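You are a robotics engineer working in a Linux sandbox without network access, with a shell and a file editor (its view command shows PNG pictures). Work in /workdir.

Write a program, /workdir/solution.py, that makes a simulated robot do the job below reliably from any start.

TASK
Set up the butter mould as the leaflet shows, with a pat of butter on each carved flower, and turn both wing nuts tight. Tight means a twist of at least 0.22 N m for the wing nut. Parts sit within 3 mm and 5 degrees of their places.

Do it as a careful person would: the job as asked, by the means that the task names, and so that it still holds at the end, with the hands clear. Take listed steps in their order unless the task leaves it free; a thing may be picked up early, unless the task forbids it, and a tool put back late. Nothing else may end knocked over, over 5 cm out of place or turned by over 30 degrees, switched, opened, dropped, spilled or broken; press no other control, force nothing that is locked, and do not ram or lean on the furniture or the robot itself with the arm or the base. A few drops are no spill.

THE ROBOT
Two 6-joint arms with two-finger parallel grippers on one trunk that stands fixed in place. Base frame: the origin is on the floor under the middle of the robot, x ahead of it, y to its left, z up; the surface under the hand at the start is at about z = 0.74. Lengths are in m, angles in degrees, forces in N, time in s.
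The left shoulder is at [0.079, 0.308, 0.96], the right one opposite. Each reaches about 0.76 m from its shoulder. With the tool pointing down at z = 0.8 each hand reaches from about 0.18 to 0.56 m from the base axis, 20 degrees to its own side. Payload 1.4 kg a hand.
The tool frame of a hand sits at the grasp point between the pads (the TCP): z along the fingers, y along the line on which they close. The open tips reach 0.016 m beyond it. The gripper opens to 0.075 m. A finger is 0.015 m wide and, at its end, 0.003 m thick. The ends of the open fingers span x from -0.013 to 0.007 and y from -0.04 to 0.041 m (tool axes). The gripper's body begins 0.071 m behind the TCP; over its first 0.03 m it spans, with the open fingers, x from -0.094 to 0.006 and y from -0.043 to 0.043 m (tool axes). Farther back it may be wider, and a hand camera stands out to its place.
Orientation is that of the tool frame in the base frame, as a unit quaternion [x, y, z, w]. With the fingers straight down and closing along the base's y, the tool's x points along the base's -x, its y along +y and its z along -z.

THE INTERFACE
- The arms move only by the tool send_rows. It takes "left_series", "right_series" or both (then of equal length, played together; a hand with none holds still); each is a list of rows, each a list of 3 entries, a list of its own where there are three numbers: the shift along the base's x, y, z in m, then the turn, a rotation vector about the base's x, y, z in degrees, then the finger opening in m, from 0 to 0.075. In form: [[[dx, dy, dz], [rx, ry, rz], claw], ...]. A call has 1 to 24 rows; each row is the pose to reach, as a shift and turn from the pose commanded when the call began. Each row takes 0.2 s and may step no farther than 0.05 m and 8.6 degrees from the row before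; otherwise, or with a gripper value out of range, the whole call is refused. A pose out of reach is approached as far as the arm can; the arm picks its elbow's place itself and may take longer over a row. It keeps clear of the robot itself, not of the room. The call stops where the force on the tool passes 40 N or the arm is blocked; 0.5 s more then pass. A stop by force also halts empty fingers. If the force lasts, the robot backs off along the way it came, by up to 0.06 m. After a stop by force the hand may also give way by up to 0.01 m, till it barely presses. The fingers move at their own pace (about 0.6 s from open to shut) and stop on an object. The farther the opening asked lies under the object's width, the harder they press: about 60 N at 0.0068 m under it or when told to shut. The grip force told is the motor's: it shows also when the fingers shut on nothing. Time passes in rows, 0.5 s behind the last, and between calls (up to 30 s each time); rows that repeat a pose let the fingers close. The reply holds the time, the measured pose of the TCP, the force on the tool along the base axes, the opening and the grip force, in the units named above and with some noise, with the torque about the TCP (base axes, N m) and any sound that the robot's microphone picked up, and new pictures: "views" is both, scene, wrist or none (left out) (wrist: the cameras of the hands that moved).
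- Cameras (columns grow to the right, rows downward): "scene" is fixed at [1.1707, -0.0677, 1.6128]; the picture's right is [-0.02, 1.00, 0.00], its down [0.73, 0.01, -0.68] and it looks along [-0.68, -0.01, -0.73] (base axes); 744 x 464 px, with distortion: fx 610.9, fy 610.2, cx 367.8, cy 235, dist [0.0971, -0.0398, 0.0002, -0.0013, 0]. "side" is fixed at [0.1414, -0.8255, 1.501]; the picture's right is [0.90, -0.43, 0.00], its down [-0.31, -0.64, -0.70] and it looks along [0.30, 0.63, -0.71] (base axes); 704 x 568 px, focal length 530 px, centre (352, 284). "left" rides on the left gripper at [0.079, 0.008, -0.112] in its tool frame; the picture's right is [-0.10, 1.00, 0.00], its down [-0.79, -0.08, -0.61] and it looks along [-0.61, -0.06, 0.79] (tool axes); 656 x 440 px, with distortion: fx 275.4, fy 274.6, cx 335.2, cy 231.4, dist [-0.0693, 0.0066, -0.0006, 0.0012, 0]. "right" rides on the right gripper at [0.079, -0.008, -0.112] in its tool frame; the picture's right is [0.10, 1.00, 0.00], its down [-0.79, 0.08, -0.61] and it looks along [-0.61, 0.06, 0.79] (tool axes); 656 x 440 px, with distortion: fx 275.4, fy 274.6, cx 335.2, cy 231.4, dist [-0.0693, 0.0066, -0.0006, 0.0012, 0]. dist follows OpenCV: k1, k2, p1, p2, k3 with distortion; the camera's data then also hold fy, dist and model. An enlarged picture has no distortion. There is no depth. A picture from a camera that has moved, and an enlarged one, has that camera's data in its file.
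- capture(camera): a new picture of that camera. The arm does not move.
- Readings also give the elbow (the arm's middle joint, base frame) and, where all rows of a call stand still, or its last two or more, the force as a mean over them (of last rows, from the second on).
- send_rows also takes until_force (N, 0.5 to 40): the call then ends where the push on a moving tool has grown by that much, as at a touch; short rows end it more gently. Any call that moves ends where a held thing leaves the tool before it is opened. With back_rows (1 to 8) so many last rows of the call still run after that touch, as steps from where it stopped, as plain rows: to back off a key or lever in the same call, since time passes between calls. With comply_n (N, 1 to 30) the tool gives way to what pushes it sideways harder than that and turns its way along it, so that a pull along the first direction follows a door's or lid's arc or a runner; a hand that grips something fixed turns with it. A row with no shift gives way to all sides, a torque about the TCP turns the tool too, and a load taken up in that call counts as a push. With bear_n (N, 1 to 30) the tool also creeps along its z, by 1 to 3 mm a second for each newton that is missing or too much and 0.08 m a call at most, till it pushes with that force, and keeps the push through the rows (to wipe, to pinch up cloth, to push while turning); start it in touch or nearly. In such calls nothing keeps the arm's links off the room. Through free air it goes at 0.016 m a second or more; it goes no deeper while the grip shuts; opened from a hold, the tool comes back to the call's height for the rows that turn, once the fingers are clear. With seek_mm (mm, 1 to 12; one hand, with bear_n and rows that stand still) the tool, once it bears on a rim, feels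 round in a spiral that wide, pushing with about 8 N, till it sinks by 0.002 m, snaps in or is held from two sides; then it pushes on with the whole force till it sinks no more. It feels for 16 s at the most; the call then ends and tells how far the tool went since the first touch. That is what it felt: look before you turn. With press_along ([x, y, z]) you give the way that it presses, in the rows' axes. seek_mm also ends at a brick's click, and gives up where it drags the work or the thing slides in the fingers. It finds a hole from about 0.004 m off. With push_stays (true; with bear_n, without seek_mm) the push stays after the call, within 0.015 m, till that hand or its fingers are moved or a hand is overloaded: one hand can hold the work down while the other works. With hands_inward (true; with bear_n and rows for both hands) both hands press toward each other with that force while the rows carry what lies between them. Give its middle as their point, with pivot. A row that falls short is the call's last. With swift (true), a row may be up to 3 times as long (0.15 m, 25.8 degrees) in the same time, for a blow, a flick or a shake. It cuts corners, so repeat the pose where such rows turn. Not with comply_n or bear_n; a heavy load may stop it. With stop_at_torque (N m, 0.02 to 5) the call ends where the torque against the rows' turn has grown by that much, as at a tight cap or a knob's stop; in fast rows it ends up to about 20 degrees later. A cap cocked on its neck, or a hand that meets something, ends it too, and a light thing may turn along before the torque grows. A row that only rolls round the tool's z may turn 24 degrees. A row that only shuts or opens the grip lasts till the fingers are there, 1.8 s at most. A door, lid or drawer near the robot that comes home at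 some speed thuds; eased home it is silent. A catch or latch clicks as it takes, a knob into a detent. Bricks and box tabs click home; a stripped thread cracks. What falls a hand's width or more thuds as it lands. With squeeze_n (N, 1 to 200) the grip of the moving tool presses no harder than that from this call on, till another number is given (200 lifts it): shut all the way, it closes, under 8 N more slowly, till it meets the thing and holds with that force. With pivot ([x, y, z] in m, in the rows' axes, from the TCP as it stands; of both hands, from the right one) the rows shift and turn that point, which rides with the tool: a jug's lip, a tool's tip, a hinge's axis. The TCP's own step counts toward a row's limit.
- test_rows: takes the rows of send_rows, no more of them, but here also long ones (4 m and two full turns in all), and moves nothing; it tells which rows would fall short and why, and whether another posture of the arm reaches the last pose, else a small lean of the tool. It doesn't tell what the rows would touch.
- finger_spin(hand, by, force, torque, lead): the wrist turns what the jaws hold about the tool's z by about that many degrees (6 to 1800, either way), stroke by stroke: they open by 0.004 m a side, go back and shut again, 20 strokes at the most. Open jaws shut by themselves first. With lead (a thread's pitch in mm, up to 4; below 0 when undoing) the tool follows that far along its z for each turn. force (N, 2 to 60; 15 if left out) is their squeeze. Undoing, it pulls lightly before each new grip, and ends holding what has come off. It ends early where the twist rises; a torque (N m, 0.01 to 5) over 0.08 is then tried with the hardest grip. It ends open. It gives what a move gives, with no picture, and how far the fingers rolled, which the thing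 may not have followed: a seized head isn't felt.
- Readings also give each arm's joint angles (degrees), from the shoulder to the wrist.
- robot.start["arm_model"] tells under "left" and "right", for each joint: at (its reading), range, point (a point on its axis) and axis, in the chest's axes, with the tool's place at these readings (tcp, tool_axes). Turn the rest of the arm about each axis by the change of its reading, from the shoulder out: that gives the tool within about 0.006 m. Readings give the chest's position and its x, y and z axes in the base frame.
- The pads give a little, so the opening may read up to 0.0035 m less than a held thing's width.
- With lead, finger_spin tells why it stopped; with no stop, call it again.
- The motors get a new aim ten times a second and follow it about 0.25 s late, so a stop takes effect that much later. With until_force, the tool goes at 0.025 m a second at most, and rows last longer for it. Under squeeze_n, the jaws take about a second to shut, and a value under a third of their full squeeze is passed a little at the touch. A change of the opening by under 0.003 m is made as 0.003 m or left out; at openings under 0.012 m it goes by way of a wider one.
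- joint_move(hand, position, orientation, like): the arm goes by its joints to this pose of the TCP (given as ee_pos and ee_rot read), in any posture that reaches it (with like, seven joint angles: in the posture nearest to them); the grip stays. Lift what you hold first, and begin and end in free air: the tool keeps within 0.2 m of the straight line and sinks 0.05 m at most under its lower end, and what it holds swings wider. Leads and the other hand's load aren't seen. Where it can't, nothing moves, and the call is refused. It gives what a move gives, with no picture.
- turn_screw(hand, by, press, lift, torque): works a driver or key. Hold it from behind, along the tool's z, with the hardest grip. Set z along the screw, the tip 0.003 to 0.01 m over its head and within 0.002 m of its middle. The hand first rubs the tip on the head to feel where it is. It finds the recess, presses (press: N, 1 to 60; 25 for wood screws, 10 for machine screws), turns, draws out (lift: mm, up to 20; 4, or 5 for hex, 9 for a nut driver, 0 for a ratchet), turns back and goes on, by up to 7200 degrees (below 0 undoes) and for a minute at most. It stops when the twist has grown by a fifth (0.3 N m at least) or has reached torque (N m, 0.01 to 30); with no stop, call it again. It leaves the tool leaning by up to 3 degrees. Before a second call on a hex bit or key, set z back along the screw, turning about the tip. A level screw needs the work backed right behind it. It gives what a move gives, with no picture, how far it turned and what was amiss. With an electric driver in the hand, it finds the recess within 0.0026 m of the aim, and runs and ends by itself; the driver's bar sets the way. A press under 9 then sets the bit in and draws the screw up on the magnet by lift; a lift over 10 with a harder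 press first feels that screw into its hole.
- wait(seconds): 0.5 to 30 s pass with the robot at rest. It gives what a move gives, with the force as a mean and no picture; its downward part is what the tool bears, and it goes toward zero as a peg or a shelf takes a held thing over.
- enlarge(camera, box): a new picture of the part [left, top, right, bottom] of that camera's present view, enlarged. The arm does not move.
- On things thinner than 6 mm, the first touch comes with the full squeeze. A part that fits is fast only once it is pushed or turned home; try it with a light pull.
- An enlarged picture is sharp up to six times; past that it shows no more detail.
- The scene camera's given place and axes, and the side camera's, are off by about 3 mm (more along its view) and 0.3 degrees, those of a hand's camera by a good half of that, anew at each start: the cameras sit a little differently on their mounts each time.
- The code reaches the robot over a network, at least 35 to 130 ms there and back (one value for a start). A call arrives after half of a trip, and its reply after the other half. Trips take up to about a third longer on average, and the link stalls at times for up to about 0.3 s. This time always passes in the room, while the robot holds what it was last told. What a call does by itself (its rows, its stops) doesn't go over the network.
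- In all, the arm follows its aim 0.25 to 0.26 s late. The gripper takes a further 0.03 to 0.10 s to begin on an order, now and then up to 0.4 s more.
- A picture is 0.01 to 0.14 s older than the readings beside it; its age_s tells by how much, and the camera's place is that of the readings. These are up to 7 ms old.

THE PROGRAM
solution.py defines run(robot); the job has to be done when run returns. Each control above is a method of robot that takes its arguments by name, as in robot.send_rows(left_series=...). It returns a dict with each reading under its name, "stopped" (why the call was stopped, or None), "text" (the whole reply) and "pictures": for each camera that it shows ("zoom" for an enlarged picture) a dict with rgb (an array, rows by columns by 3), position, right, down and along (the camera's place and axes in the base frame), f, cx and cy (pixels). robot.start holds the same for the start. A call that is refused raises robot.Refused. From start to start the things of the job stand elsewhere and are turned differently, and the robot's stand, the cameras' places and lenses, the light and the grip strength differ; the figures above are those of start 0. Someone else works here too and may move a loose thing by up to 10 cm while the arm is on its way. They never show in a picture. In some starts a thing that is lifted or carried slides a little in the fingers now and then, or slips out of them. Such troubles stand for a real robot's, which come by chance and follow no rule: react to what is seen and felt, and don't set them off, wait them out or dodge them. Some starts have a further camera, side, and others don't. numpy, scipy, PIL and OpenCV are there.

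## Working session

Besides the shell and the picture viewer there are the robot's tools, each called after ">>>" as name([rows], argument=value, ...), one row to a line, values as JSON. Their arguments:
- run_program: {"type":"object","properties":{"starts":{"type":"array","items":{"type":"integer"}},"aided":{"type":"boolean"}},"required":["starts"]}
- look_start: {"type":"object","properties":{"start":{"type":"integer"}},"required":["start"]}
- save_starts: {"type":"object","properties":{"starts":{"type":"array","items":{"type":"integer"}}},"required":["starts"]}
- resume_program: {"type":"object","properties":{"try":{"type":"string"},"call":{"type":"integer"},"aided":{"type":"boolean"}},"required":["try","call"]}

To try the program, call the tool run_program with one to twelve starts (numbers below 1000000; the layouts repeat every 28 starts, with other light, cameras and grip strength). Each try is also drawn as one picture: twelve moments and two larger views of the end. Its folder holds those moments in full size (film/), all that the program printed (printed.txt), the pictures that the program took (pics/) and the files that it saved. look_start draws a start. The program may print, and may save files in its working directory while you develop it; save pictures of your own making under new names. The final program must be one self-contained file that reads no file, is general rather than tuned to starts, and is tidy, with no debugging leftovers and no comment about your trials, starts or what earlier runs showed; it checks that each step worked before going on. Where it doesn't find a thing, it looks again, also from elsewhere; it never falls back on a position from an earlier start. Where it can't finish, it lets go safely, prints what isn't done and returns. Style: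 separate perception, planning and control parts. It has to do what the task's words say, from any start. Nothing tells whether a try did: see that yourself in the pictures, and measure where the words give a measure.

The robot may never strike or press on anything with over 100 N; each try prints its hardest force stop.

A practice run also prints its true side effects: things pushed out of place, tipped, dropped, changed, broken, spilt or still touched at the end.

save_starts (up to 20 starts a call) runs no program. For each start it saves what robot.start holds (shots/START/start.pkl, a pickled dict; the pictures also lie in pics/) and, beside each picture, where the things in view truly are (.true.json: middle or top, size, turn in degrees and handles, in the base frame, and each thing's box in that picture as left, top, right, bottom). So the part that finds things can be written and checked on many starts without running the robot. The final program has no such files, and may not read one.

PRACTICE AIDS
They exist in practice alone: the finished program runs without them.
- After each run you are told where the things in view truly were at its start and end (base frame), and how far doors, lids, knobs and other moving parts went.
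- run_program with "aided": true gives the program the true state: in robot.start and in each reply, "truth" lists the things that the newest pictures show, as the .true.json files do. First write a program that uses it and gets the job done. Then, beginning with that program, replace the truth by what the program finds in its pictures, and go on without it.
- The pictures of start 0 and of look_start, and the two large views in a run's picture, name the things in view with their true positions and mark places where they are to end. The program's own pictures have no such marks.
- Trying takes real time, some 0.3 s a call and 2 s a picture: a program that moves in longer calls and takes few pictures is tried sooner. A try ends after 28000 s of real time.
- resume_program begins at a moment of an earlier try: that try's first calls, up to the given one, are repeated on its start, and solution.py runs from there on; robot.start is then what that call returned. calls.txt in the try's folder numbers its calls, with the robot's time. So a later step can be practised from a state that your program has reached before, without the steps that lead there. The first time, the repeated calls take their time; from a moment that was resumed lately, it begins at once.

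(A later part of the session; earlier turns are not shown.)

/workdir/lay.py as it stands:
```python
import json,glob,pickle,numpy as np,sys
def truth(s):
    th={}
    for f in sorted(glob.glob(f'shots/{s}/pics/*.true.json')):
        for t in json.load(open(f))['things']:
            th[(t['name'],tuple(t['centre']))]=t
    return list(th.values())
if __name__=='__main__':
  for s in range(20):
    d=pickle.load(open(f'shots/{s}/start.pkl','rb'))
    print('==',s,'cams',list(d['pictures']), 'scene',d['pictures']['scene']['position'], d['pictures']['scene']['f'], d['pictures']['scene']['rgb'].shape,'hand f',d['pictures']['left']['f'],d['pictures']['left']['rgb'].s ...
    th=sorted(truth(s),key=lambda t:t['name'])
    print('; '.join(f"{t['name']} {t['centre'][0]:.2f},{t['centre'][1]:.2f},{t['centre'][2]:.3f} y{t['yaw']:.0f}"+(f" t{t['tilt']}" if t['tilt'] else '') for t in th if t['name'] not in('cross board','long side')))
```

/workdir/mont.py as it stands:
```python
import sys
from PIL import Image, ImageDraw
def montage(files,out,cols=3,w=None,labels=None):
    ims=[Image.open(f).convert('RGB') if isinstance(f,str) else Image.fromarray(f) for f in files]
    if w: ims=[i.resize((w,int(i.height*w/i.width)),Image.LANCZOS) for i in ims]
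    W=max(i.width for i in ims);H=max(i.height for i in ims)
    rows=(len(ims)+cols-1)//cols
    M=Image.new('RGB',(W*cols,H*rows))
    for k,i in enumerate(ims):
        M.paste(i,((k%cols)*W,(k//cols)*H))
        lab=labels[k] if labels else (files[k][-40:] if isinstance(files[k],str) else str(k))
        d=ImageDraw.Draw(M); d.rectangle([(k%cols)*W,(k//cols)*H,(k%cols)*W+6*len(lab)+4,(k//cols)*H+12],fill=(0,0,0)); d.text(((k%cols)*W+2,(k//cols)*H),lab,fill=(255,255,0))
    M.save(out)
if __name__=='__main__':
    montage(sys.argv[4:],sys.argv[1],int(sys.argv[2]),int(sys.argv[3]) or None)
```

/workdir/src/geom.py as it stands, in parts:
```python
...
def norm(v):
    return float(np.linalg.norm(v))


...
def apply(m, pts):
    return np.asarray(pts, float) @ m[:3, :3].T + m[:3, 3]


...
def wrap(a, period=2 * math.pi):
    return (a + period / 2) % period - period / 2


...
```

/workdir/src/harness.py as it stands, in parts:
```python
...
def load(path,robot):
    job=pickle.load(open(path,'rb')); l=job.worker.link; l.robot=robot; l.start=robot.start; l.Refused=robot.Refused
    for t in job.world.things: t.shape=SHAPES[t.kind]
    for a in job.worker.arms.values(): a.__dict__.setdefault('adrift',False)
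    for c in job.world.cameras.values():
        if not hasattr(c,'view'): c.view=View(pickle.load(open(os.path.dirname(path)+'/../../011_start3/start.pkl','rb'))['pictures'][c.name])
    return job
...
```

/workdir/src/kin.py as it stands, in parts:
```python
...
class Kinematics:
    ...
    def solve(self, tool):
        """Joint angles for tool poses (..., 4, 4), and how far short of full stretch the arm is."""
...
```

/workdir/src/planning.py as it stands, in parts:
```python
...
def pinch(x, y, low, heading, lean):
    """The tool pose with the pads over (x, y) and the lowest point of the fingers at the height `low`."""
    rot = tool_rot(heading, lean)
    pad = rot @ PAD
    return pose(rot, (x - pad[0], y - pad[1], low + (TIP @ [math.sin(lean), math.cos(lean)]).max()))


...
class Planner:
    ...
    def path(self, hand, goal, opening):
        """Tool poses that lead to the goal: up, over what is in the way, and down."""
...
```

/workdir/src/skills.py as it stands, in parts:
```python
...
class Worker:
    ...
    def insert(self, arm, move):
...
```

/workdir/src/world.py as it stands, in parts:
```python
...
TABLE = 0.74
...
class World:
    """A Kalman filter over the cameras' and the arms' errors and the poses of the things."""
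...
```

>>> run_program(starts=[9,15,16,2], aided=true)

```text
start 9: the program ran to its end; ended at 88 s after 70 calls; force stops 0; side effects: none; picture: runs/035_start9/film.png
truly, at the start (base frame, m): mould base middle [0.462, -0.016, 0.8], turned -81.0 degrees; long side middle [0.362, 0.397, 0.776], turned -1.0 degrees; long side middle [0.361, 0.347, 0.776], turned -1.0 degrees; cross board middle [0.36, 0.297, 0.773], turned -1.0 degrees; cross board middle [0.36, 0.247, 0.773], turned -1.0 degrees; cross board middle [0.359, 0.197, 0.773], turned -1.0 degrees; carved plate middle [0.513, 0.238, 0.746], turned 38.0 degrees; butter pat middle [0.434, -0.234, 0.762], turned -6.0 degrees; pressing block middle [0.67, 0.363, 0.756], turned -72.0 degrees; carved plate middle [0.413, -0.449, 0.746], turned -161.0 degrees; butter pat middle [0.424, -0.32, 0.762], turned -6.0 degrees; pressing block middle [0.592, -0.33, 0.756], turned 78.0 degrees; press bar middle [0.284, -0.156, 0.747], turned -85.0 degrees; wing nut middle [0.621, -0.116, 0.749], turned -74.0 degrees; wing nut middle [0.272, 0.111, 0.749], turned 92.0 degrees; board stand middle [0.36, 0.297, 0.75], turned -91.0 degrees
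truly, at the end (base frame, m): mould base middle [0.462, -0.016, 0.8], turned -81.0 degrees; long side middle [0.362, 0.397, 0.776], turned -1.0 degrees; long side middle [0.361, 0.347, 0.776], turned -1.0 degrees; cross board middle [0.36, 0.297, 0.773], turned -1.0 degrees; cross board middle [0.36, 0.247, 0.773], turned -1.0 degrees; cross board middle [0.359, 0.197, 0.773], turned -1.0 degrees; carved plate middle [0.513, 0.238, 0.746], turned 38.0 degrees; butter pat middle [0.434, -0.234, 0.762], turned -6.0 degrees; pressing block middle [0.67, 0.363, 0.756], turned -72.0 degrees; carved plate middle [0.413, -0.449, 0.746], turned -161.0 degrees; butter pat middle [0.424, -0.32, 0.762], turned -6.0 degrees; pressing block middle [0.592, -0.33, 0.756], turned 78.0 degrees; press bar middle [0.284, -0.156, 0.747], turned -85.0 degrees; wing nut middle [0.616, -0.119, 0.748], turned -85.0 degrees; wing nut middle [0.272, 0.111, 0.749], turned 92.0 degrees; leaflet middle [0.781, 0.024, 0.873], turned -88.0 degrees
 drag wing nut right [ 616. -119.  748.] [-49.9 -98.   -0. ]
[51 67s] look r wing  0.62/89 | bad: []
[52 68s] look r wing  0.65/87 | bad: []
[53 70s] look r wing  0.60/94 | bad: ['wing ']
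[54 71s] look r wing  0.54/92 | bad: ['wing ']
[54] TROUBLE a wing nut is not where it was
CHEAT refind wing nut [627.0 -120.7 748.0] -> [627.5 -118.0 748.0] -85.0 122 [0.734, 0.762]
CK 59 153s real
[59 74s] drag wing nut right [ 616. -119.  748.] [-49.9 -98.   -0. ]
[60 77s] look r wing  0.59/92 | bad: ['wing ']
[61 78s] look r wing  0.59/91 | bad: ['wing ']
[61] TROUBLE a wing nut is not where it was
CHEAT refind wing nut [627.5 -118.0 748.0] -> [627.5 -118.0 748.0] -85.0 122 [0.734, 0.762]
CK 66 165s real
[66 81s] drag wing nut right [ 616. -119.  748.] [-49.9 -98.   -0. ]
[67 84s] look r wing  0.59/92 | bad: ['wing ']
[68 85s] look r wing  0.63/89 | bad: []
[69 86s] look r wing  0.58/95 | bad: ['wing ']
[70 88s] look r wing  0.56/89 | bad: ['wing ']
[70] TROUBLE a wing nut is not where it was



............................................................................................................................................................................................................................................................................................................................................................................................................................................................................................................................................................................................................................................................................................................................................................................................................................................................................................................................................................................................................................................................................................................................................................................................................................................................................................................................................................................................................................................................................................................................................................

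start 15: the program ran to its end; ended at 130 s after 83 calls; force stops 0; side effects: none; picture: runs/035_start15/film.png
truly, at the start (base frame, m): mould base middle [0.464, 0.136, 0.8], turned 177.0 degrees; long side middle [0.382, 0.449, 0.776], turned -18.0 degrees; long side middle [0.366, 0.401, 0.776], turned -18.0 degrees; cross board middle [0.351, 0.353, 0.773], turned -18.0 degrees; cross board middle [0.336, 0.306, 0.773], turned -18.0 degrees; cross board middle [0.321, 0.258, 0.773], turned -18.0 degrees; carved plate middle [0.726, 0.36, 0.746], turned 50.0 degrees; butter pat middle [0.384, -0.232, 0.762], turned 7.0 degrees; pressing block middle [0.594, 0.311, 0.756], turned 127.0 degrees; carved plate middle [0.567, -0.336, 0.746], turned -64.0 degrees; butter pat middle [0.394, -0.317, 0.762], turned 7.0 degrees; pressing block middle [0.495, -0.118, 0.756], turned 158.0 degrees; press bar middle [0.295, -0.221, 0.747], turned -88.0 degrees; wing nut middle [0.49, -0.044, 0.749], turned -96.0 degrees; wing nut middle [0.413, -0.116, 0.749], turned -148.0 degrees; little fir middle [0.38, -0.59, 0.767], turned -90.0 degrees
truly, at the end (base frame, m): mould base middle [0.464, 0.136, 0.8], turned 177.0 degrees; long side middle [0.382, 0.449, 0.776], turned -18.0 degrees; long side middle [0.366, 0.401, 0.776], turned -18.0 degrees; cross board middle [0.351, 0.353, 0.773], turned -18.0 degrees; cross board middle [0.336, 0.306, 0.773], turned -18.0 degrees; cross board middle [0.321, 0.258, 0.773], turned -18.0 degrees; carved plate middle [0.726, 0.36, 0.746], turned 50.0 degrees; butter pat middle [0.384, -0.232, 0.762], turned 7.0 degrees; pressing block middle [0.594, 0.311, 0.756], turned 127.0 degrees; carved plate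 middle [0.567, -0.336, 0.746], turned -64.0 degrees; butter pat middle [0.394, -0.317, 0.762], turned 7.0 degrees; pressing block middle [0.521, -0.221, 0.756], turned 20.0 degrees; press bar middle [0.295, -0.221, 0.747], turned -88.0 degrees; wing nut middle [0.48, 0.276, 0.751], turned 160.0 degrees; wing nut middle [0.458, -0.409, 0.748], turned 165.0 degrees; red candle middle [0.51, -0.55, 0.781], turned -90.0 degrees
 122 [0.734, 0.762]
CK 67 212s real
[67 112s] === move wing nut right cost 3.3 lean -38 w 46 [455.0 -420.1 748.0] -> [460.0 -440.0 741.9] False
[68 114s] look r wing  0.47/93 | bad: ['wing ']
[69 116s] look r wing  0.33/80 | bad: ['wing ']
[69] TROUBLE a wing nut is not where it was
CHEAT refind wing nut [455.0 -420.1 748.0] -> [455.0 -420.1 748.0] 165.0 122 [0.734, 0.762]
CK 74 223s real
[74 119s] === move wing nut right cost 3.3 lean -38 w 46 [455.0 -420.1 748.0] -> [460.0 -440.0 741.9] False
[75 121s] look r wing  0.45/88 | bad: ['wing ']
[76 122s] look r wing  0.38/87 | bad: ['wing ']
[76] TROUBLE a wing nut is not where it was
CHEAT refind wing nut [455.0 -420.1 748.0] -> [455.0 -420.1 748.0] 165.0 122 [0.734, 0.762]
CK 81 234s real
[81 126s] === move wing nut right cost 3.3 lean -38 w 46 [455.0 -420.1 748.0] -> [460.0 -440.0 741.9] False
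[82 128s] look r wing  0.48/95 | bad: ['wing ']
[83 130s] look r wing  0.37/81 | bad: ['wing ']
[83] TROUBLE a wing nut is not where it was



............................................................................................................................................................................................................................................................................................................................................................................................................................................................................................................................................................................................................................................................................................................................................................................................................................................................................................................................................................................................................................................................................................................................................................................................................................................................................................................................................................................................................................................................................................................................................................

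start 16: the program ran to its end; ended at 222 s after 118 calls; force stops 0; side effects: none; picture: runs/035_start16/film.png
truly, at the start (base frame, m): mould base middle [0.508, -0.057, 0.8], turned -90.0 degrees; long side middle [0.412, 0.336, 0.776], turned -4.0 degrees; long side middle [0.408, 0.286, 0.776], turned -4.0 degrees; cross board middle [0.405, 0.236, 0.773], turned -4.0 degrees; cross board middle [0.402, 0.186, 0.773], turned -4.0 degrees; cross board middle [0.399, 0.136, 0.773], turned -4.0 degrees; carved plate middle [0.531, 0.169, 0.746], turned -93.0 degrees; butter pat middle [0.395, -0.291, 0.762], turned 1.0 degrees; pressing block middle [0.611, 0.272, 0.756], turned 173.0 degrees; carved plate middle [0.586, -0.368, 0.746], turned -133.0 degrees; butter pat middle [0.396, -0.377, 0.762], turned 1.0 degrees; pressing block middle [0.757, -0.416, 0.756], turned -59.0 degrees; press bar middle [0.288, -0.326, 0.747], turned -85.0 degrees; wing nut middle [0.373, -0.046, 0.749], turned 178.0 degrees; wing nut middle [0.327, 0.012, 0.749], turned 35.0 degrees; butter slate middle [0.396, -0.334, 0.744], turned -89.0 degrees
truly, at the end (base frame, m): mould base middle [0.508, -0.057, 0.8], turned -90.0 degrees; long side middle [0.412, 0.336, 0.776], turned -4.0 degrees; long side middle [0.408, 0.286, 0.776], turned -4.0 degrees; cross board middle [0.405, 0.236, 0.773], turned -4.0 degrees; cross board middle [0.402, 0.186, 0.773], turned -4.0 degrees; cross board middle [0.399, 0.136, 0.773], turned -4.0 degrees; carved plate middle [0.531, 0.169, 0.746], turned -93.0 degrees; butter pat middle [0.395, -0.291, 0.762], turned 1.0 degrees; pressing block middle [0.611, 0.272, 0.756], turned 173.0 degrees; carved plate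 middle [0.586, -0.368, 0.746], turned -133.0 degrees; butter pat middle [0.396, -0.377, 0.762], turned 1.0 degrees; pressing block middle [0.778, -0.425, 0.756], turned -56.0 degrees; press bar middle [0.288, -0.326, 0.747], turned -85.0 degrees; wing nut middle [0.499, -0.459, 0.751], turned 99.0 degrees; wing nut middle [0.297, 0.161, 0.751], turned 80.0 degrees; turned post middle [0.57, -0.65, 0.821], turned -90.0 degrees
-474.9 740.0] -> [772.0 -421.0 740.0] -57.0 0 [0.74, 0.772]
CK 88 259s real
[88 158s] drag pressing block right [ 772.  -421.   745.2] [-140.6  -52.2   -0. ]
[94 176s] look r press 0.00/124 | bad: ['press']
[95 177s] look r press 0.00/124 | bad: ['press']
[95] TROUBLE a pressing block is not where it was
CHEAT refind pressing block [630.4 -472.0 740.0] -> [780.0 -424.0 740.0] -57.0 0 [0.74, 0.772]
CK 100 282s real
[100 180s] drag pressing block right [ 780.  -424.   745.2] [-139.4  -12.8   -0. ]
[105 197s] look r press 0.01/117 | bad: ['press']
[106 198s] look r press 0.07/89 | bad: ['press']
[106] TROUBLE a pressing block is not where it was
CHEAT refind pressing block [638.7 -437.8 740.0] -> [777.0 -424.0 740.0] -56.0 0 [0.74, 0.772]
CK 111 306s real
[111 202s] drag pressing block right [ 777.  -424.   745.2] [-140.8  -51.8   -0. ]
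[117 220s] look r press 0.01/132 | bad: ['press']
[118 222s] look r press 0.01/95 | bad: ['press']
[118] TROUBLE a pressing block is not where it was



............................................................................................................................................................................................................................................................................................................................................................................................................................................................................................................................................................................................................................................................................................................................................................................................................................................................................................................................................................................................................................................................................................................................................................................................................................................................................................................................................................................................................................................................................................................................................................

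start 2: the program ran to its end; ended at 1130 s after 468 calls; force stops 0; side effects: none; picture: runs/035_start2/film.png
truly, at the start (base frame, m): mould base middle [0.384, 0.16, 0.8], turned 9.0 degrees; long side middle [0.34, 0.54, 0.776], turned 1.0 degrees; long side middle [0.341, 0.49, 0.776], turned 1.0 degrees; cross board middle [0.341, 0.44, 0.773], turned 1.0 degrees; cross board middle [0.342, 0.39, 0.773], turned 1.0 degrees; cross board middle [0.343, 0.34, 0.773], turned 1.0 degrees; carved plate middle [0.649, 0.5, 0.746], turned 153.0 degrees; butter pat middle [0.46, -0.018, 0.762], turned 3.0 degrees; pressing block middle [0.488, 0.392, 0.756], turned -153.0 degrees; carved plate middle [0.538, -0.294, 0.746], turned -170.0 degrees; butter pat middle [0.464, -0.104, 0.762], turned 3.0 degrees; pressing block middle [0.398, -0.228, 0.756], turned 81.0 degrees; press bar middle [0.291, -0.144, 0.747], turned -77.0 degrees; wing nut middle [0.242, 0.315, 0.749], turned 54.0 degrees; wing nut middle [0.471, 0.295, 0.749], turned -84.0 degrees; board stand middle [0.341, 0.44, 0.75], turned -89.0 degrees
truly, at the end (base frame, m): mould base middle [0.334, 0.018, 0.8], turned 75.0 degrees; long side middle [0.362, 0.01, 0.786], turned -105.0 degrees; long side middle [0.306, 0.026, 0.786], turned -105.0 degrees; cross board middle [0.334, 0.018, 0.789], turned -15.0 degrees; cross board middle [0.314, -0.058, 0.789], turned -15.0 degrees; cross board middle [0.355, 0.093, 0.789], turned -15.0 degrees; carved plate middle [0.344, 0.056, 0.77], turned 75.0 degrees; butter pat middle [0.344, 0.054, 0.79], turned 75.0 degrees; pressing block middle [0.323, -0.02, 0.82], turned 75.0 degrees; carved plate middle [0.324, -0.019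, 0.77], turned -105.0 degrees; butter pat middle [0.324, -0.022, 0.79], turned 75.0 degrees; pressing block middle [0.346, 0.056, 0.82], turned 75.0 degrees; press bar middle [0.335, 0.018, 0.844], turned -105.0 degrees; wing nut middle [0.365, 0.132, 0.862], turned 21.0 degrees; wing nut middle [0.303, -0.095, 0.862], turned 117.0 degrees; little fir middle [0.329, -0.44, 0.767], turned -91.0 degrees
5)
[420 1001s] stroke h115.0 w16.2 False 0.05 yaw 153 0.96 (-28.0, 114)
[426 1020s] stroke h114.3 w16.2 False 0.08 yaw -28 0.95 (152.0, 113)
[432 1041s] stroke h113.7 w16.2 False 0.05 yaw 152 0.95 (-28.0, 113)
[438 1059s] stroke h113.1 w16.2 False 0.07 yaw -29 0.94 (152.0, 112)
[444 1078s] stroke h112.6 w15.9 False 0.02 yaw 152 0.96 (-28.0, 111)
[450 1096s] stroke h112.0 w15.9 False 0.08 yaw -28 0.98 (152.0, 111)
  [455] STOP stopped in row 4 (right hand): the torque grew by the amount asked; the commanded pose is now the measured one
  [455] > stopped in row 4 (right hand): the torque grew by the amount asked; the commanded pose is now the measured one
[455 1110s] stroke h111.3 w15.9 True -0.06 yaw 152 0.96 (135.0, 111)
[457 1112s] twist 0.11
[458 1113s] twist 0.17
[459 1114s] twist 0.24
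[460 1115s] twist 0.25
[461 1116s] twist 0.34
[462 1118s] twist 0.36
[463 1119s] twist 0.45
[464 1120s] twist 0.5
[467 1124s] look r wing  0.89/54 base 1.00/160 | bad: ['press']
CK 467 1626s real



............................................................................................................................................................................................................................................................................................................................................................................................................................................................................................................................................................................................................................................................................................................................................................................................................................................................................................................................................................................................................................................................................................................................................................................................................................................................................................................................................................................................................................................................................................................................................................
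```

```bash
cd /workdir; cut -c1-190 runs/035_start2/printed.txt | grep -v '^\.\.\.' | grep -v "grasp miss\|^CK\|width\|truth" | head -150
```

```text
[1 3s] === move press bar right cost 2.7 lean 10 w 28 [290.7 -144.1 740.0] -> [340.0 -360.0 740.0] False
[2 7s] look r press 1.00/195 | bad: ['carve']
[3 9s] look r press 1.00/171 | bad: ['carve']
[6 14s] look r press 1.00/91 | bad: ['carve']
[9 23s] tilt 0.46
[12 29s] === move wing nut left cost 4.3 lean 44 w 46 [232.8 321.8 749.1] -> [560.0 300.0 743.9] False
[19 46s] tilt 24.69
[21 48s] === move wing nut left cost 6.0 lean -38 w 46 [482.7 295.7 748.9] -> [260.0 -200.0 741.9] False
[29 68s] tilt 9.82
  [35] > left hand out of reach, approached as far as the arm can: row 4 (row 4: the arm would meet the other arm; short by 0.004 m and 0.0 degrees)
  [36] > left hand out of reach, approached as far as the arm can: row 1 (row 1: the arm would meet the other arm; short by 0.01 m and 0.0 degrees)
  [37] > left hand out of reach, approached as far as the arm can: row 1 (row 1: the arm would meet the other arm; short by 0.011 m and 0.0 degrees)
  [38] > left hand out of reach, approached as far as the arm can: row 1 (row 1: the arm would meet the other arm; short by 0.011 m and 0.0 degrees)
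[45 102s] base [331.4 16.6 740.0] 76.6 site [305.0 15.0 740.0] 90.0 0.0
[50 112s] === move carved plate right cost 0.0 lean 10 w 46 [537.2 -293.8 740.0] -> [322.9 -18.3 764.0] True
[60 131s] align [1.9 1.5 11.7] [0.3 -0.4 0.1]
[62 132s] align [1.3 -0.5 8.2] [0.2 -0.2 0.1]
[63 135s] down [-0.3 -0.4 -0.1] [0.2 0.2 0.2] entry 5 cmd -2 F [-0.8 1.1 1.8] off [0.0 0.0 0.0] T z24 t0
[64 136s] down [-0.4 -0.2 -0.1] [0.1 0.1 -0.2] entry 0 cmd 0 F [1.6 1.8 0.1] off [0.0 0.0 0.0] T z24 t0
[66 140s] placed [-0.3 -0.3 0.3] [0.0 0.2 -0.1]
[67 145s] drag carved plate left [649.4 499.5 745.8] [-129.7   -8.4   -0. ]
[71 156s] look l carve 0.07/120 | bad: ['carve']
[72 157s] look l carve 0.13/112 | bad: ['carve']
[72] TROUBLE a carved plate is not where it was
CHEAT refind carved plate [519.3 494.3 739.8] -> [624.0 498.0 740.0] 152.0 0 [0.74, 0.752]
[77 160s] drag carved plate left [624. 498. 746.] [-109.7   -8.3   -0. ]
[81 170s] look l carve 0.37/110 | bad: ['carve']
[82 172s] look l carve 0.26/101 | bad: ['carve']
[82] TROUBLE a carved plate is not where it was
CHEAT refind carved plate [516.5 490.5 740.0] -> [587.0 494.0 740.0] 162.0 0 [0.74, 0.752]
[87 175s] === move carved plate left cost 1.0 lean 30 w 46 [587.0 494.0 740.0] -> [342.3 57.2 764.3] True
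[95 193s] align [-0.3 -0.5 13.9] [-0.3 -0.2 -0.3]
[97 195s] align [-0.4 0.7 8.7] [-0.1 -0.2 -0.0]
[98 197s] down [-0.4 -0.5 3.9] [-0.1 0.2 0.1] entry 5 cmd -2 F [-0.1 -0.3 1.6] off [0.0 0.0 0.0] T z27 t0
[100 200s] down [-1.5 -1.5 6.1] [-0.5 0.1 0.0] entry 5 cmd -2 F [-0.2 1.0 6.5] off [0.3 0.3 -0.1] T z30 t1
[101 204s] down [-0.4 0.2 0.2] [-0.2 0.1 -0.2] entry 5 cmd -2 F [0.8 -0.5 1.7] off [1.3 1.4 -0.1] T z24 t0
[102 205s] down [-0.3 0.2 0.2] [-0.2 0.1 -0.2] entry 0 cmd 0 F [-0.6 -0.4 1.8] off [1.3 1.4 -0.1] T z24 t0
[104 208s] placed [0.1 0.2 0.6] [-0.1 -0.0 -0.1]
[104 208s] === move long side left cost 0.0 lean 10 w 10 [340.4 540.7 748.0] -> [360.3 12.3 758.4] True
[113 229s] align [0.1 3.3 29.7] [0.3 -0.1 -0.2]
[115 231s] down [-6.8 5.2 26.3] [-0.1 2.0 -0.1] entry 0 cmd 23 F [-1.9 0.1 -0.9] off [0.0 0.0 0.0] T z42 t2
[117 240s] down [-5.9 6.1 7.0] [0.6 1.3 0.2] entry 0 cmd 0 F [1.6 -0.2 0.7] off [0.0 0.0 0.0] T z24 t1
[119 247s] down [-6.5 -0.1 3.7] [-0.2 2.0 0.1] entry 0 cmd 0 F [-1.9 1.5 -0.6] off [0.0 0.0 0.0] T z19 t2
[120 251s] down [-0.3 -0.3 -1.0] [-0.1 -0.3 0.0] entry 0 cmd -3 F [0.2 -0.5 -1.0] off [0.0 0.0 0.0] T z18 t0
[122 254s] placed [-0.3 0.0 -1.0] [-0.0 -0.3 0.1]
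[122 254s] === move long side left cost 0.0 lean 10 w 10 [340.9 490.7 747.9] -> [304.4 27.3 758.5] True
[132 275s] align [0.4 0.5 27.4] [0.1 0.1 0.1]
[134 277s] down [-7.7 -3.0 25.3] [0.1 2.3 0.0] entry 0 cmd 23 F [-0.5 0.7 0.3] off [0.0 0.0 0.0] T z40 t2
[136 286s] down [-5.7 -0.3 3.1] [0.5 1.9 -0.2] entry 0 cmd 0 F [-1.3 1.0 -0.8] off [0.0 0.0 0.0] T z19 t2
[137 289s] down [-0.6 -0.1 -0.6] [0.2 0.1 -0.1] entry 0 cmd -3 F [0.2 -1.2 -1.3] off [0.0 0.0 0.0] T z18 t0
[139 292s] placed [-0.3 -0.1 -0.9] [-0.1 -0.3 0.0]
[139 292s] === move cross board left cost 0.0 lean 10 w 10 [341.6 440.7 748.0] -> [332.4 20.0 764.5] True
[147 312s] align [3.0 3.1 59.0] [0.0 0.2 0.6]
[150 315s] align [-0.5 0.7 54.2] [0.1 -0.0 -0.1]
[151 318s] down [0.8 0.1 43.5] [0.1 -0.1 -0.1] entry 50 cmd 43 F [-0.4 0.6 -0.4] off [0.0 0.0 0.0] T z67 t0
[152 320s] down [0.4 0.3 14.0] [0.2 0.1 -0.1] entry 22 cmd 15 F [-0.3 0.1 -0.2] off [0.0 0.0 0.0] T z38 t1
[153 323s] down [0.5 0.3 -0.1] [0.2 0.1 -0.1] entry 0 cmd 0 F [1.2 -0.1 3.5] off [0.0 0.0 0.0] T z24 t1
[155 326s] placed [0.1 0.5 -0.1] [-0.1 0.3 -0.1]
[155 326s] === move cross board left cost 0.0 lean 10 w 10 [342.3 390.9 748.1] -> [312.4 -55.3 764.4] True
[162 344s] align [0.6 0.9 58.9] [-0.2 0.1 0.1]
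[164 345s] align [-0.5 1.1 53.0] [-0.0 0.0 0.2]
[165 348s] down [0.0 -1.7 47.1] [-0.2 -0.5 0.2] entry 50 cmd 43 F [0.1 0.4 0.9] off [0.0 0.0 0.0] T z71 t0
[167 351s] down [-2.2 -0.0 45.9] [-0.2 -0.0 -0.6] entry 50 cmd 43 F [-0.2 0.8 -0.1] off [-0.0 1.2 -0.2] T z69 t0
[168 354s] down [-0.1 -0.8 19.1] [-0.1 -0.3 -0.1] entry 22 cmd 15 F [-0.5 1.1 0.7] off [0.0 0.0 0.0] T z43 t0
[169 356s] down [-0.4 -0.5 0.2] [0.0 0.1 0.0] entry 0 cmd 0 F [-0.3 -0.8 1.7] off [0.0 0.0 0.0] T z24 t0
[171 360s] placed [-0.2 -0.3 -0.3] [-0.1 -0.2 0.0]
[171 360s] === move cross board left cost 0.0 lean 10 w 10 [344.1 340.4 748.0] -> [352.9 95.3 764.2] True
[178 376s] align [-0.3 0.6 58.4] [-0.1 0.1 -0.2]
[180 378s] align [0.5 0.1 54.3] [-0.2 -0.1 0.1]
[181 381s] down [0.5 0.1 44.9] [-0.2 0.1 0.1] entry 50 cmd 43 F [-0.3 0.4 -0.3] off [0.0 0.0 0.0] T z69 t0
[182 384s] down [0.5 -0.2 16.4] [-0.0 0.3 0.1] entry 22 cmd 15 F [0.7 0.2 0.5] off [0.0 0.0 0.0] T z40 t0
[183 386s] down [0.7 -0.3 0.5] [0.0 0.2 0.2] entry 0 cmd 0 F [-0.4 -0.3 2.4] off [0.0 0.0 0.0] T z24 t0
[185 390s] placed [0.1 -0.3 0.1] [0.0 0.6 0.2]
[186 394s] === move butter pat right cost 0.0 lean 10 w 44 [463.9 -104.0 747.6] -> [322.7 -17.8 799.4] True
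[194 411s] align [-1.0 0.3 47.0] [-0.1 0.3 0.3]
[196 413s] align [-0.7 -0.2 41.5] [-0.3 0.2 0.3]
[198 415s] down [-0.8 -0.0 29.4] [0.1 0.1 0.4] entry 38 cmd 31 F [0.8 0.4 -1.3] off [0.0 0.0 0.0] T z66 t2
[199 418s] down [0.2 -0.8 24.4] [-0.1 -0.2 0.4] entry 0 cmd 0 F [0.2 -0.1 -1.1] off [0.0 0.0 0.0] T z61 t1
[201 421s] placed [-1.0 -0.0 -3.0] [0.0 -0.2 -0.0]
[201 421s] === move butter pat right cost 0.0 lean 10 w 44 [459.8 -18.4 747.5] -> [342.9 57.5 799.2] True
[208 438s] align [-0.8 -0.6 49.1] [0.1 -0.1 0.1]
[210 440s] align [0.5 -0.6 42.6] [-0.2 -0.2 0.1]
[212 443s] down [0.3 0.0 31.2] [0.2 -0.2 0.2] entry 38 cmd 31 F [3.6 3.8 -1.1] off [0.0 0.0 0.0] T z67 t1
[213 445s] down [1.0 -0.1 24.5] [0.2 -0.0 0.2] entry 0 cmd 0 F [-0.1 0.2 0.2] off [0.0 0.0 0.0] T z61 t1
[215 448s] look r butte 0.00/0 base 0.98/188 | bad: []
[215 448s] placed [0.0 -0.0 0.0] [0.0 0.0 0.0]
[216 453s] === move pressing block left cost 0.0 lean 10 w 20 [488.3 391.8 740.6] -> [322.5 -17.9 804.3] True
[223 470s] align [2.3 -3.0 20.3] [-0.4 -0.7 -0.1]
[225 472s] align [0.2 -1.2 16.3] [0.1 -0.3 -0.1]
[226 474s] down [-1.5 0.8 7.0] [-0.1 0.2 -0.1] entry 10 cmd 3 F [0.5 0.5 0.7] off [0.0 0.0 0.0] T z70 t1
[227 476s] down [-1.2 1.0 1.2] [-0.1 0.1 -0.1] entry 0 cmd 0 F [0.5 -1.4 0.8] off [0.0 0.0 0.0] T z64 t1
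[229 480s] placed [-1.7 0.3 0.7] [-0.8 0.9 0.3]
[230 485s] === move pressing block right cost 0.0 lean 10 w 20 [396.0 -228.0 740.7] -> [342.8 57.4 804.2] True
[237 501s] align [-1.9 1.3 14.8] [-0.1 0.8 0.2]
[239 503s] align [-1.1 0.7 13.6] [-0.3 0.4 0.3]
[240 506s] down [0.3 -1.5 3.6] [-0.5 0.3 -0.0] entry 10 cmd 3 F [-0.2 -0.7 0.3] off [0.0 0.0 0.0] T z66 t1
[241 508s] down [1.1 -1.5 -0.0] [-0.6 0.3 0.0] entry 0 cmd 0 F [-0.4 1.3 1.1] off [0.0 0.0 0.0] T z63 t1
[243 512s] placed [-0.0 -1.8 2.2] [-1.0 -0.0 -0.2]
[243 512s] === move press bar right cost 0.0 lean 10 w 28 [338.5 -362.0 740.2] -> [332.6 19.8 837.2] True
[251 532s] align [1.1 1.3 28.4] [-0.1 -0.8 -0.3]
[253 534s] align [-0.4 0.8 26.0] [0.3 -0.2 -0.2]
[254 537s] down [0.4 0.5 18.2] [-0.1 0.1 -0.2] entry 23 cmd 16 F [-0.3 -0.2 -0.7] off [0.0 0.0 0.0] T z115 t1
[255 540s] down [0.8 0.6 0.1] [-0.1 0.0 -0.2] entry 0 cmd 0 F [-2.1 -0.9 1.4] off [0.0 0.0 0.0] T z97 t1
[257 543s] placed [-0.1 0.5 -2.0] [0.2 0.6 -0.1]
[258 548s] === move wing nut left cost 0.0 lean 0 w 18 [556.0 300.2 739.5] -> [363.4 133.7 858.0] True
[268 566s] align [0.2 0.4 7.5] [0.5 -0.4 0.1]
[269 566s] glance wing  0.00/0 base 1.00/210 | bad: []
[272 570s] align [-1.1 0.8 5.4] [0.1 0.2 -0.0]
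[276 582s] pull 1.73 [-0.3  1.  -5.6]
[281 600s] stroke h117.4 w17.1 False 0.04 yaw -121 0.98 (62.0, 117)
[285 616s] stroke h116.9 w16.8 False 0.03 yaw 62 0.93 (-112.0, 116)
[288 624s] look l wing  0.95/84 base 0.99/121 | bad: ['carve']
[291 635s] stroke h116.3 w16.8 False 0.04 yaw -112 0.95 (71.0, 116)
[294 643s] look l wing  0.97/79 base 0.96/125 | bad: ['carve']
[297 653s] stroke h115.9 w16.8 False 0.01 yaw 70 0.97 (-107.0, 115)
[303 671s] stroke h115.4 w15.9 False 0.01 yaw -108 0.96 (83.0, 115)
[306 678s] look l wing  0.70/91 base 0.96/121 | bad: ['carve']
[309 689s] stroke h114.6 w15.9 False 0.07 yaw 73 0.70 (-97.0, 114)
[315 707s] stroke h113.8 w17.1 False 0.05 yaw -97 0.96 (-117.0, 114)
[320 725s] stroke h113.7 w16.8 False 0.09 yaw -117 0.95 (68.0, 113)
[326 744s] stroke h113.3 w16.8 False -0.02 yaw 67 0.95 (-108.0, 113)
[332 761s] stroke h113.0 w15.9 False 0.04 yaw -109 0.95 (82.0, 112)
[335 769s] look l wing  0.71/86 base 0.99/123 | bad: []
[338 782s] stroke h112.3 w15.9 False 0.08 yaw 74 0.71 (-97.0, 112)
[344 800s] stroke h111.5 w17.1 False 0.03 yaw -97 0.97 (-116.0, 111)
[348 817s] stroke h111.3 w16.8 False 0.05 yaw -117 0.93 (69.0, 111)
  [352] STOP stopped in row 7 (left hand): the torque grew by the amount asked; the commanded pose is now the measured one
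  [352] > stopped in row 7 (left hand): the torque grew by the amount asked; the commanded pose is now the measured one
[352 830s] stroke h111.0 w15.9 True -0.06 yaw 68 0.95 (41.0, 111)
[354 832s] twist 0.08
[355 833s] twist 0.19
[356 834s] twist 0.16
[357 836s] twist 0.23
[358 837s] twist 0.27
[359 838s] twist 0.31
[360 839s] twist 0.41
[361 840s] twist 0.39
[362 842s] twist 0.49
[366 849s] === move wing nut right cost 0.4 lean -0 w 18 [258.5 -202.5 740.6] -> [301.7 -94.1 858.4] True
[377 872s] align [0.1 -1.6 9.1] [-0.1 -0.2 0.2]
[381 877s] align [0.7 -0.5 5.1] [-0.0 -0.3 -0.1]
[385 889s] pull 0.73 [-1.1  0.5 -7.4]
[390 907s] stroke h117.9 w16.2 False 0.07 yaw -44 0.96 (152.0, 117)
[393 915s] look r wing  0.72/74 base 0.97/158 | bad: []
[396 926s] stroke h117.5 w16.2 False 0.07 yaw 142 0.72 (-27.0, 116)
[399 934s] look r wing  0.67/96 base 1.00/161 | bad: []
[402 946s] stroke h116.9 w16.2 False 0.05 yaw -38 0.67 (154.0, 116)
[405 954s] look r wing  0.73/89 base 0.98/157 | bad: []
[408 964s] stroke h116.3 w16.2 False 0.03 yaw 146 0.73 (-27.0, 115)
[414 984s] stroke h115.5 w15.9 False 0.03 yaw -27 0.93 (153.0, 115)
```

```bash
cd /workdir; for s in 9 15 16; do echo == $s; cut -c1-170 runs/035_start$s/printed.txt | grep -v '^\.\.\.' | grep -v "^CK" | head -36; done
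```

```text
== 9
[0 0s] drag wing nut right [ 620.7 -116.1  749. ] [-80.1 -89.4  -0. ]
[4 14s] look r wing  0.00/98 | bad: ['wing ']
[5 15s] look r wing  0.00/92 | bad: ['wing ']
[5] TROUBLE a wing nut is not where it was
CHEAT refind wing nut [552.1 -202.2 749.0] -> [633.2 -116.6 749.0] -78.0 90 [0.733, 0.764]
[10 18s] drag wing nut right [ 622. -119.  749.] [-80.5 -89.   -0. ]
[14 28s] look r wing  0.00/96 | bad: ['wing ']
[15 30s] look r wing  0.00/97 | bad: ['wing ']
[15] TROUBLE a wing nut is not where it was
CHEAT refind wing nut [552.4 -205.4 748.9] -> [627.5 -118.0 748.0] -85.0 122 [0.734, 0.762]
[20 34s] drag wing nut right [ 616. -119.  748.] [-49.9 -98.   -0. ]
[21 36s] look r wing  0.57/87 | bad: ['wing ']
[22 37s] look r wing  0.60/88 | bad: ['wing ']
[22] TROUBLE a wing nut is not where it was
CHEAT refind wing nut [627.5 -118.0 748.0] -> [627.5 -118.0 748.0] -85.0 122 [0.734, 0.762]
[27 40s] drag wing nut right [ 616. -119.  748.] [-49.9 -98.   -0. ]
[28 43s] look r wing  0.56/81 | bad: ['wing ']
[29 44s] look r wing  0.64/86 | bad: []
[30 46s] look r wing  0.56/98 | bad: ['wing ']
[31 48s] look r wing  0.59/99 | bad: ['wing ']
[31] TROUBLE a wing nut is not where it was
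CHEAT refind wing nut [626.8 -120.3 748.0] -> [627.5 -118.0 748.0] -85.0 122 [0.734, 0.762]
[36 51s] drag wing nut right [ 616. -119.  748.] [-49.9 -98.   -0. ]
[37 53s] look r wing  0.54/83 | bad: ['wing ']
[38 55s] look r wing  0.56/77 | bad: ['wing ']
[38] TROUBLE a wing nut is not where it was
CHEAT refind wing nut [627.5 -118.0 748.0] -> [627.5 -118.0 748.0] -85.0 122 [0.734, 0.762]
[43 58s] drag wing nut right [ 616. -119.  748.] [-49.9 -98.   -0. ]
[44 60s] look r wing  0.57/84 | bad: ['wing ']
[45 61s] look r wing  0.61/80 | bad: []
[45] TROUBLE a wing nut is not where it was
CHEAT refind wing nut [627.5 -118.0 748.0] -> [627.5 -118.0 748.0] -85.0 122 [0.734, 0.762]
[50 65s] drag wing nut right [ 616. -119.  748.] [-49.9 -98.   -0. ]
[51 67s] look r wing  0.62/89 | bad: []
[52 68s] look r wing  0.65/87 | bad: []
[53 70s] look r wing  0.60/94 | bad: ['wing ']
== 15
[1 4s] === move pressing block right cost 2.8 lean 10 w 20 [495.2 -117.9 740.1] -> [520.0 -220.0 740.0] False
[4 11s] grasp miss [-0.1 -0.0 0.1] [-0.2 -0.2 0.4]
[5 12s] width 20.6 20.4
[8 20s] tilt 0.29
[11 27s] === move wing nut left cost 3.5 lean -24 w 46 [502.0 -45.2 749.0] -> [480.0 280.0 743.9] False
[14 35s] grasp miss [0.3 0.4 -0.2] [-0.1 0.0 -0.2]
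[15 38s] width 45.0 46.0
[18 47s] tilt 25.71
[21 56s] === move wing nut right cost 3.3 lean -38 w 46 [419.7 -126.0 749.0] -> [460.0 -440.0 741.9] False
[24 63s] grasp miss [-0.3 -0.9 0.3] [-0.2 0.2 -0.2]
[25 66s] width 45.0 46.0
  [27] STOP stopped in row 18 (right hand): the held thing left the tool; the commanded pose is now the measured one
  [27] > stopped in row 18 (right hand): the held thing left the tool; the commanded pose is now the measured one
[27] TROUBLE stopped in row 18 (right hand): the held thing left the tool; the commanded pose is now the measured one
CHEAT refind wing nut [458.5 -442.6 740.0] -> [455.0 -420.1 748.0] 165.0 122 [0.734, 0.762]
[32 75s] === move wing nut right cost 3.3 lean -38 w 46 [455.0 -420.1 748.0] -> [460.0 -440.0 741.9] False
[33 80s] look r wing  0.46/93 | bad: ['wing ']
[34 81s] look r wing  0.39/88 | bad: ['wing ']
[34] TROUBLE a wing nut is not where it was
CHEAT refind wing nut [455.0 -420.1 748.0] -> [455.0 -420.1 748.0] 165.0 122 [0.734, 0.762]
[39 84s] === move wing nut right cost 3.3 lean -38 w 46 [455.0 -420.1 748.0] -> [460.0 -440.0 741.9] False
[40 86s] look r wing  0.41/88 | bad: ['wing ']
[41 88s] look r wing  0.33/85 | bad: ['wing ']
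[41] TROUBLE a wing nut is not where it was
CHEAT refind wing nut [455.0 -420.1 748.0] -> [455.0 -420.1 748.0] 165.0 122 [0.734, 0.762]
[46 91s] === move wing nut right cost 3.3 lean -38 w 46 [455.0 -420.1 748.0] -> [460.0 -440.0 741.9] False
[47 94s] look r wing  0.35/82 | bad: ['wing ']
[48 95s] look r wing  0.38/88 | bad: ['wing ']
[48] TROUBLE a wing nut is not where it was
CHEAT refind wing nut [455.0 -420.1 748.0] -> [455.0 -420.1 748.0] 165.0 122 [0.734, 0.762]
[53 98s] === move wing nut right cost 3.3 lean -38 w 46 [455.0 -420.1 748.0] -> [460.0 -440.0 741.9] False
[54 101s] look r wing  0.47/92 | bad: ['wing ']
[55 102s] look r wing  0.38/81 | bad: ['wing ']
[55] TROUBLE a wing nut is not where it was
CHEAT refind wing nut [455.0 -420.1 748.0] -> [455.0 -420.1 748.0] 165.0 122 [0.734, 0.762]
[60 105s] === move wing nut right cost 3.3 lean -38 w 46 [455.0 -420.1 748.0] -> [460.0 -440.0 741.9] False
== 16
[0 0s] === move wing nut right cost 3.9 lean 54 w 46 [372.7 -57.7 748.9] -> [500.0 -460.0 743.9] False
[3 8s] grasp miss [-0.4 -0.4 0.0] [0.0 0.1 -0.1]
[4 11s] width 45.0 46.0
[8 21s] tilt 25.91
[10 24s] === move wing nut right cost 4.8 lean -24 w 46 [319.8 21.3 749.1] -> [300.0 160.0 743.9] False
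[14 35s] grasp miss [0.9 -0.6 -0.1] [0.3 -0.2 -0.1]
[15 37s] width 45.0 46.0
[18 45s] tilt 25.71
[20 48s] drag pressing block right [ 756.9 -416.3  745.3] [-140.5  -52.6   -0. ]
[26 66s] look r press 0.00/120 | bad: ['press']
[27 67s] look r press 0.04/103 | bad: ['press']
[27] TROUBLE a pressing block is not where it was
CHEAT refind pressing block [616.5 -470.5 740.0] -> [758.0 -417.0 740.0] -58.0 0 [0.74, 0.772]
[32 70s] drag pressing block right [ 758.  -417.   745.2] [-140.5  -52.5   -0. ]
[38 88s] look r press 0.03/121 | bad: ['press']
[39 89s] look r press 0.05/100 | bad: ['press']
[39] TROUBLE a pressing block is not where it was
CHEAT refind pressing block [618.0 -471.6 740.0] -> [754.0 -418.0 740.0] -58.0 0 [0.74, 0.772]
[44 93s] drag pressing block right [ 754.  -418.   745.2] [-140.6  -52.2   -0. ]
[49 104s] look r press 0.00/116 | bad: ['press']
[50 106s] look r press 0.05/102 | bad: ['press']
[50] TROUBLE a pressing block is not where it was
CHEAT refind pressing block [612.1 -472.5 740.0] -> [755.0 -419.0 740.0] -58.0 0 [0.74, 0.772]
[55 109s] drag pressing block right [ 755.  -419.   745.2] [-140.7  -52.    -0. ]
[60 120s] look r press 0.00/124 | bad: ['press']
[61 122s] look r press 0.03/115 | bad: ['press']
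[61] TROUBLE a pressing block is not where it was
CHEAT refind pressing block [614.9 -471.7 740.0] -> [760.0 -419.0 740.0] -57.0 0 [0.74, 0.772]
[66 125s] drag pressing block right [ 760.  -419.   745.2] [-140.6  -52.2   -0. ]
[71 137s] look r press 0.00/132 | bad: ['press']
[72 138s] look r press 0.03/105 | bad: ['press']
[72] TROUBLE a pressing block is not where it was
CHEAT refind pressing block [618.2 -474.6 740.0] -> [768.0 -421.0 740.0] -57.0 0 [0.74, 0.772]
[77 141s] drag pressing block right [ 768.  -421.   745.2] [-140.7  -52.1   -0. ]
[82 154s] look r press 0.03/121 | bad: ['press']
[83 155s] look r press 0.06/99 | bad: ['press']
```

```bash
cd /workdir; cat > /tmp/t.py <<'E'
import sys; sys.path.insert(0,'/workdir/src'); sys.path.insert(0,'/workdir')
from harness import *
from lay import truth
st=pickle.load(open('/workdir/shots/18/start.pkl','rb')); w=World(st); h=w.hands['left']; k=h.kin
print(k.foot,k.upper,k.fore,k.neck,k.wrist,k.offset)
for lean in (20,30,40,47,52,56,60,65):
    row=[]
    for dev in (0,10,20,30,45):
        r=np.arange(.5,.8,.001); T=np.array([pinch(k.foot[0]+x,k.foot[1],TABLE+.002,dev*DEG,lean*DEG) for x in r]); q,sp=k.solve(T)
        row.append('%.0f/%.0f'%(r[sp>0].max()/MM,r[sp>.02].max()/MM))
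    print(lean,row,'lowest %.1f'%((apply(T[0],CLOUD.hull)[:,2].min()-TABLE)/MM))
import os; os.chdir('/workdir')
for s in range(20):
    st=pickle.load(open(f'shots/{s}/start.pkl','rb')); w=World(st)
    out=[]
    for t in truth(s):
        if t['name'] in('carved plate','pressing block','wing nut','press bar'):
            d=min((np.array(t['centre'][:2])-h.kin.foot[:2] for h in w.hands.values()),key=norm)
            if norm(d)>.56: out.append('%s %.0f dev %.0f'%(t['name'][:8],norm(d)/MM,wrap(t['yaw']*DEG-math.atan2(d[1],d[0]),math.pi)/DEG))
    print(s,out)
E
python /tmp/t.py; python mont.py v/a.png 2 700 runs/035_start16/ov/025.jpg runs/035_start2/ov/070.jpg 2>&1 | tail -1; ls runs/035_start16/film
```

```text
[0.1 0.3 1. ] 0.26400736732144414 0.25219829499820173 0.07395786538095564 [-0.   0.  -0.2] 0.019980490484470093
20 ['579/559', '578/558', '576/556', '573/553', '566/545'] lowest 2.0
30 ['622/602', '621/601', '617/597', '610/590', '595/575'] lowest 2.0
40 ['663/643', '661/641', '655/635', '645/625', '624/603'] lowest 2.0
47 ['689/669', '686/666', '680/659', '668/648', '642/622'] lowest 2.0
52 ['705/685', '703/683', '695/675', '683/663', '654/634'] lowest 2.0
56 ['717/697', '715/695', '707/687', '694/674', '664/643'] lowest -7.1
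60 ['728/708', '725/705', '717/697', '704/683', '672/652'] lowest -17.8
65 ['739/719', '737/716', '728/708', '714/694', '682/661'] lowest -31.0
0 ['carved p 655 dev 51', 'wing nut 596 dev 72', 'wing nut 575 dev 68']
1 ['carved p 651 dev 69']
2 ['carved p 622 dev -46']
3 ['pressing 568 dev -89']
4 ['carved p 596 dev 12']
5 []
6 ['carved p 618 dev 2']
7 ['carved p 601 dev -13', 'pressing 586 dev -76']
8 ['carved p 587 dev 11', 'wing nut 567 dev 71']
9 ['pressing 613 dev -78', 'wing nut 590 dev 88']
10 ['carved p 654 dev -61']
11 ['carved p 709 dev 19', 'pressing 591 dev -30']
12 ['pressing 591 dev 26', 'carved p 601 dev -10']
13 ['carved p 616 dev -77', 'carved p 612 dev -80', 'pressing 607 dev 60']
14 ['pressing 617 dev -42', 'wing nut 583 dev -86']
15 ['carved p 669 dev 45']
16 ['pressing 707 dev -50']
17 ['carved p 574 dev -64', 'carved p 695 dev -82']
18 ['carved p 710 dev 78', 'pressing 629 dev 87', 'wing nut 631 dev -61']
19 ['carved p 602 dev 76', 'carved p 593 dev -7']
FileNotFoundError: [Errno 2] No such file or directory: 'runs/035_start16/ov/025.jpg'
00_0s.png
01_18s.png
02_37s.png
03_64s.png
04_77s.png
05_93s.png
06_109s.png
07_125s.png
08_151s.png
09_177s.png
10_202s.png
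11_222s.png
```

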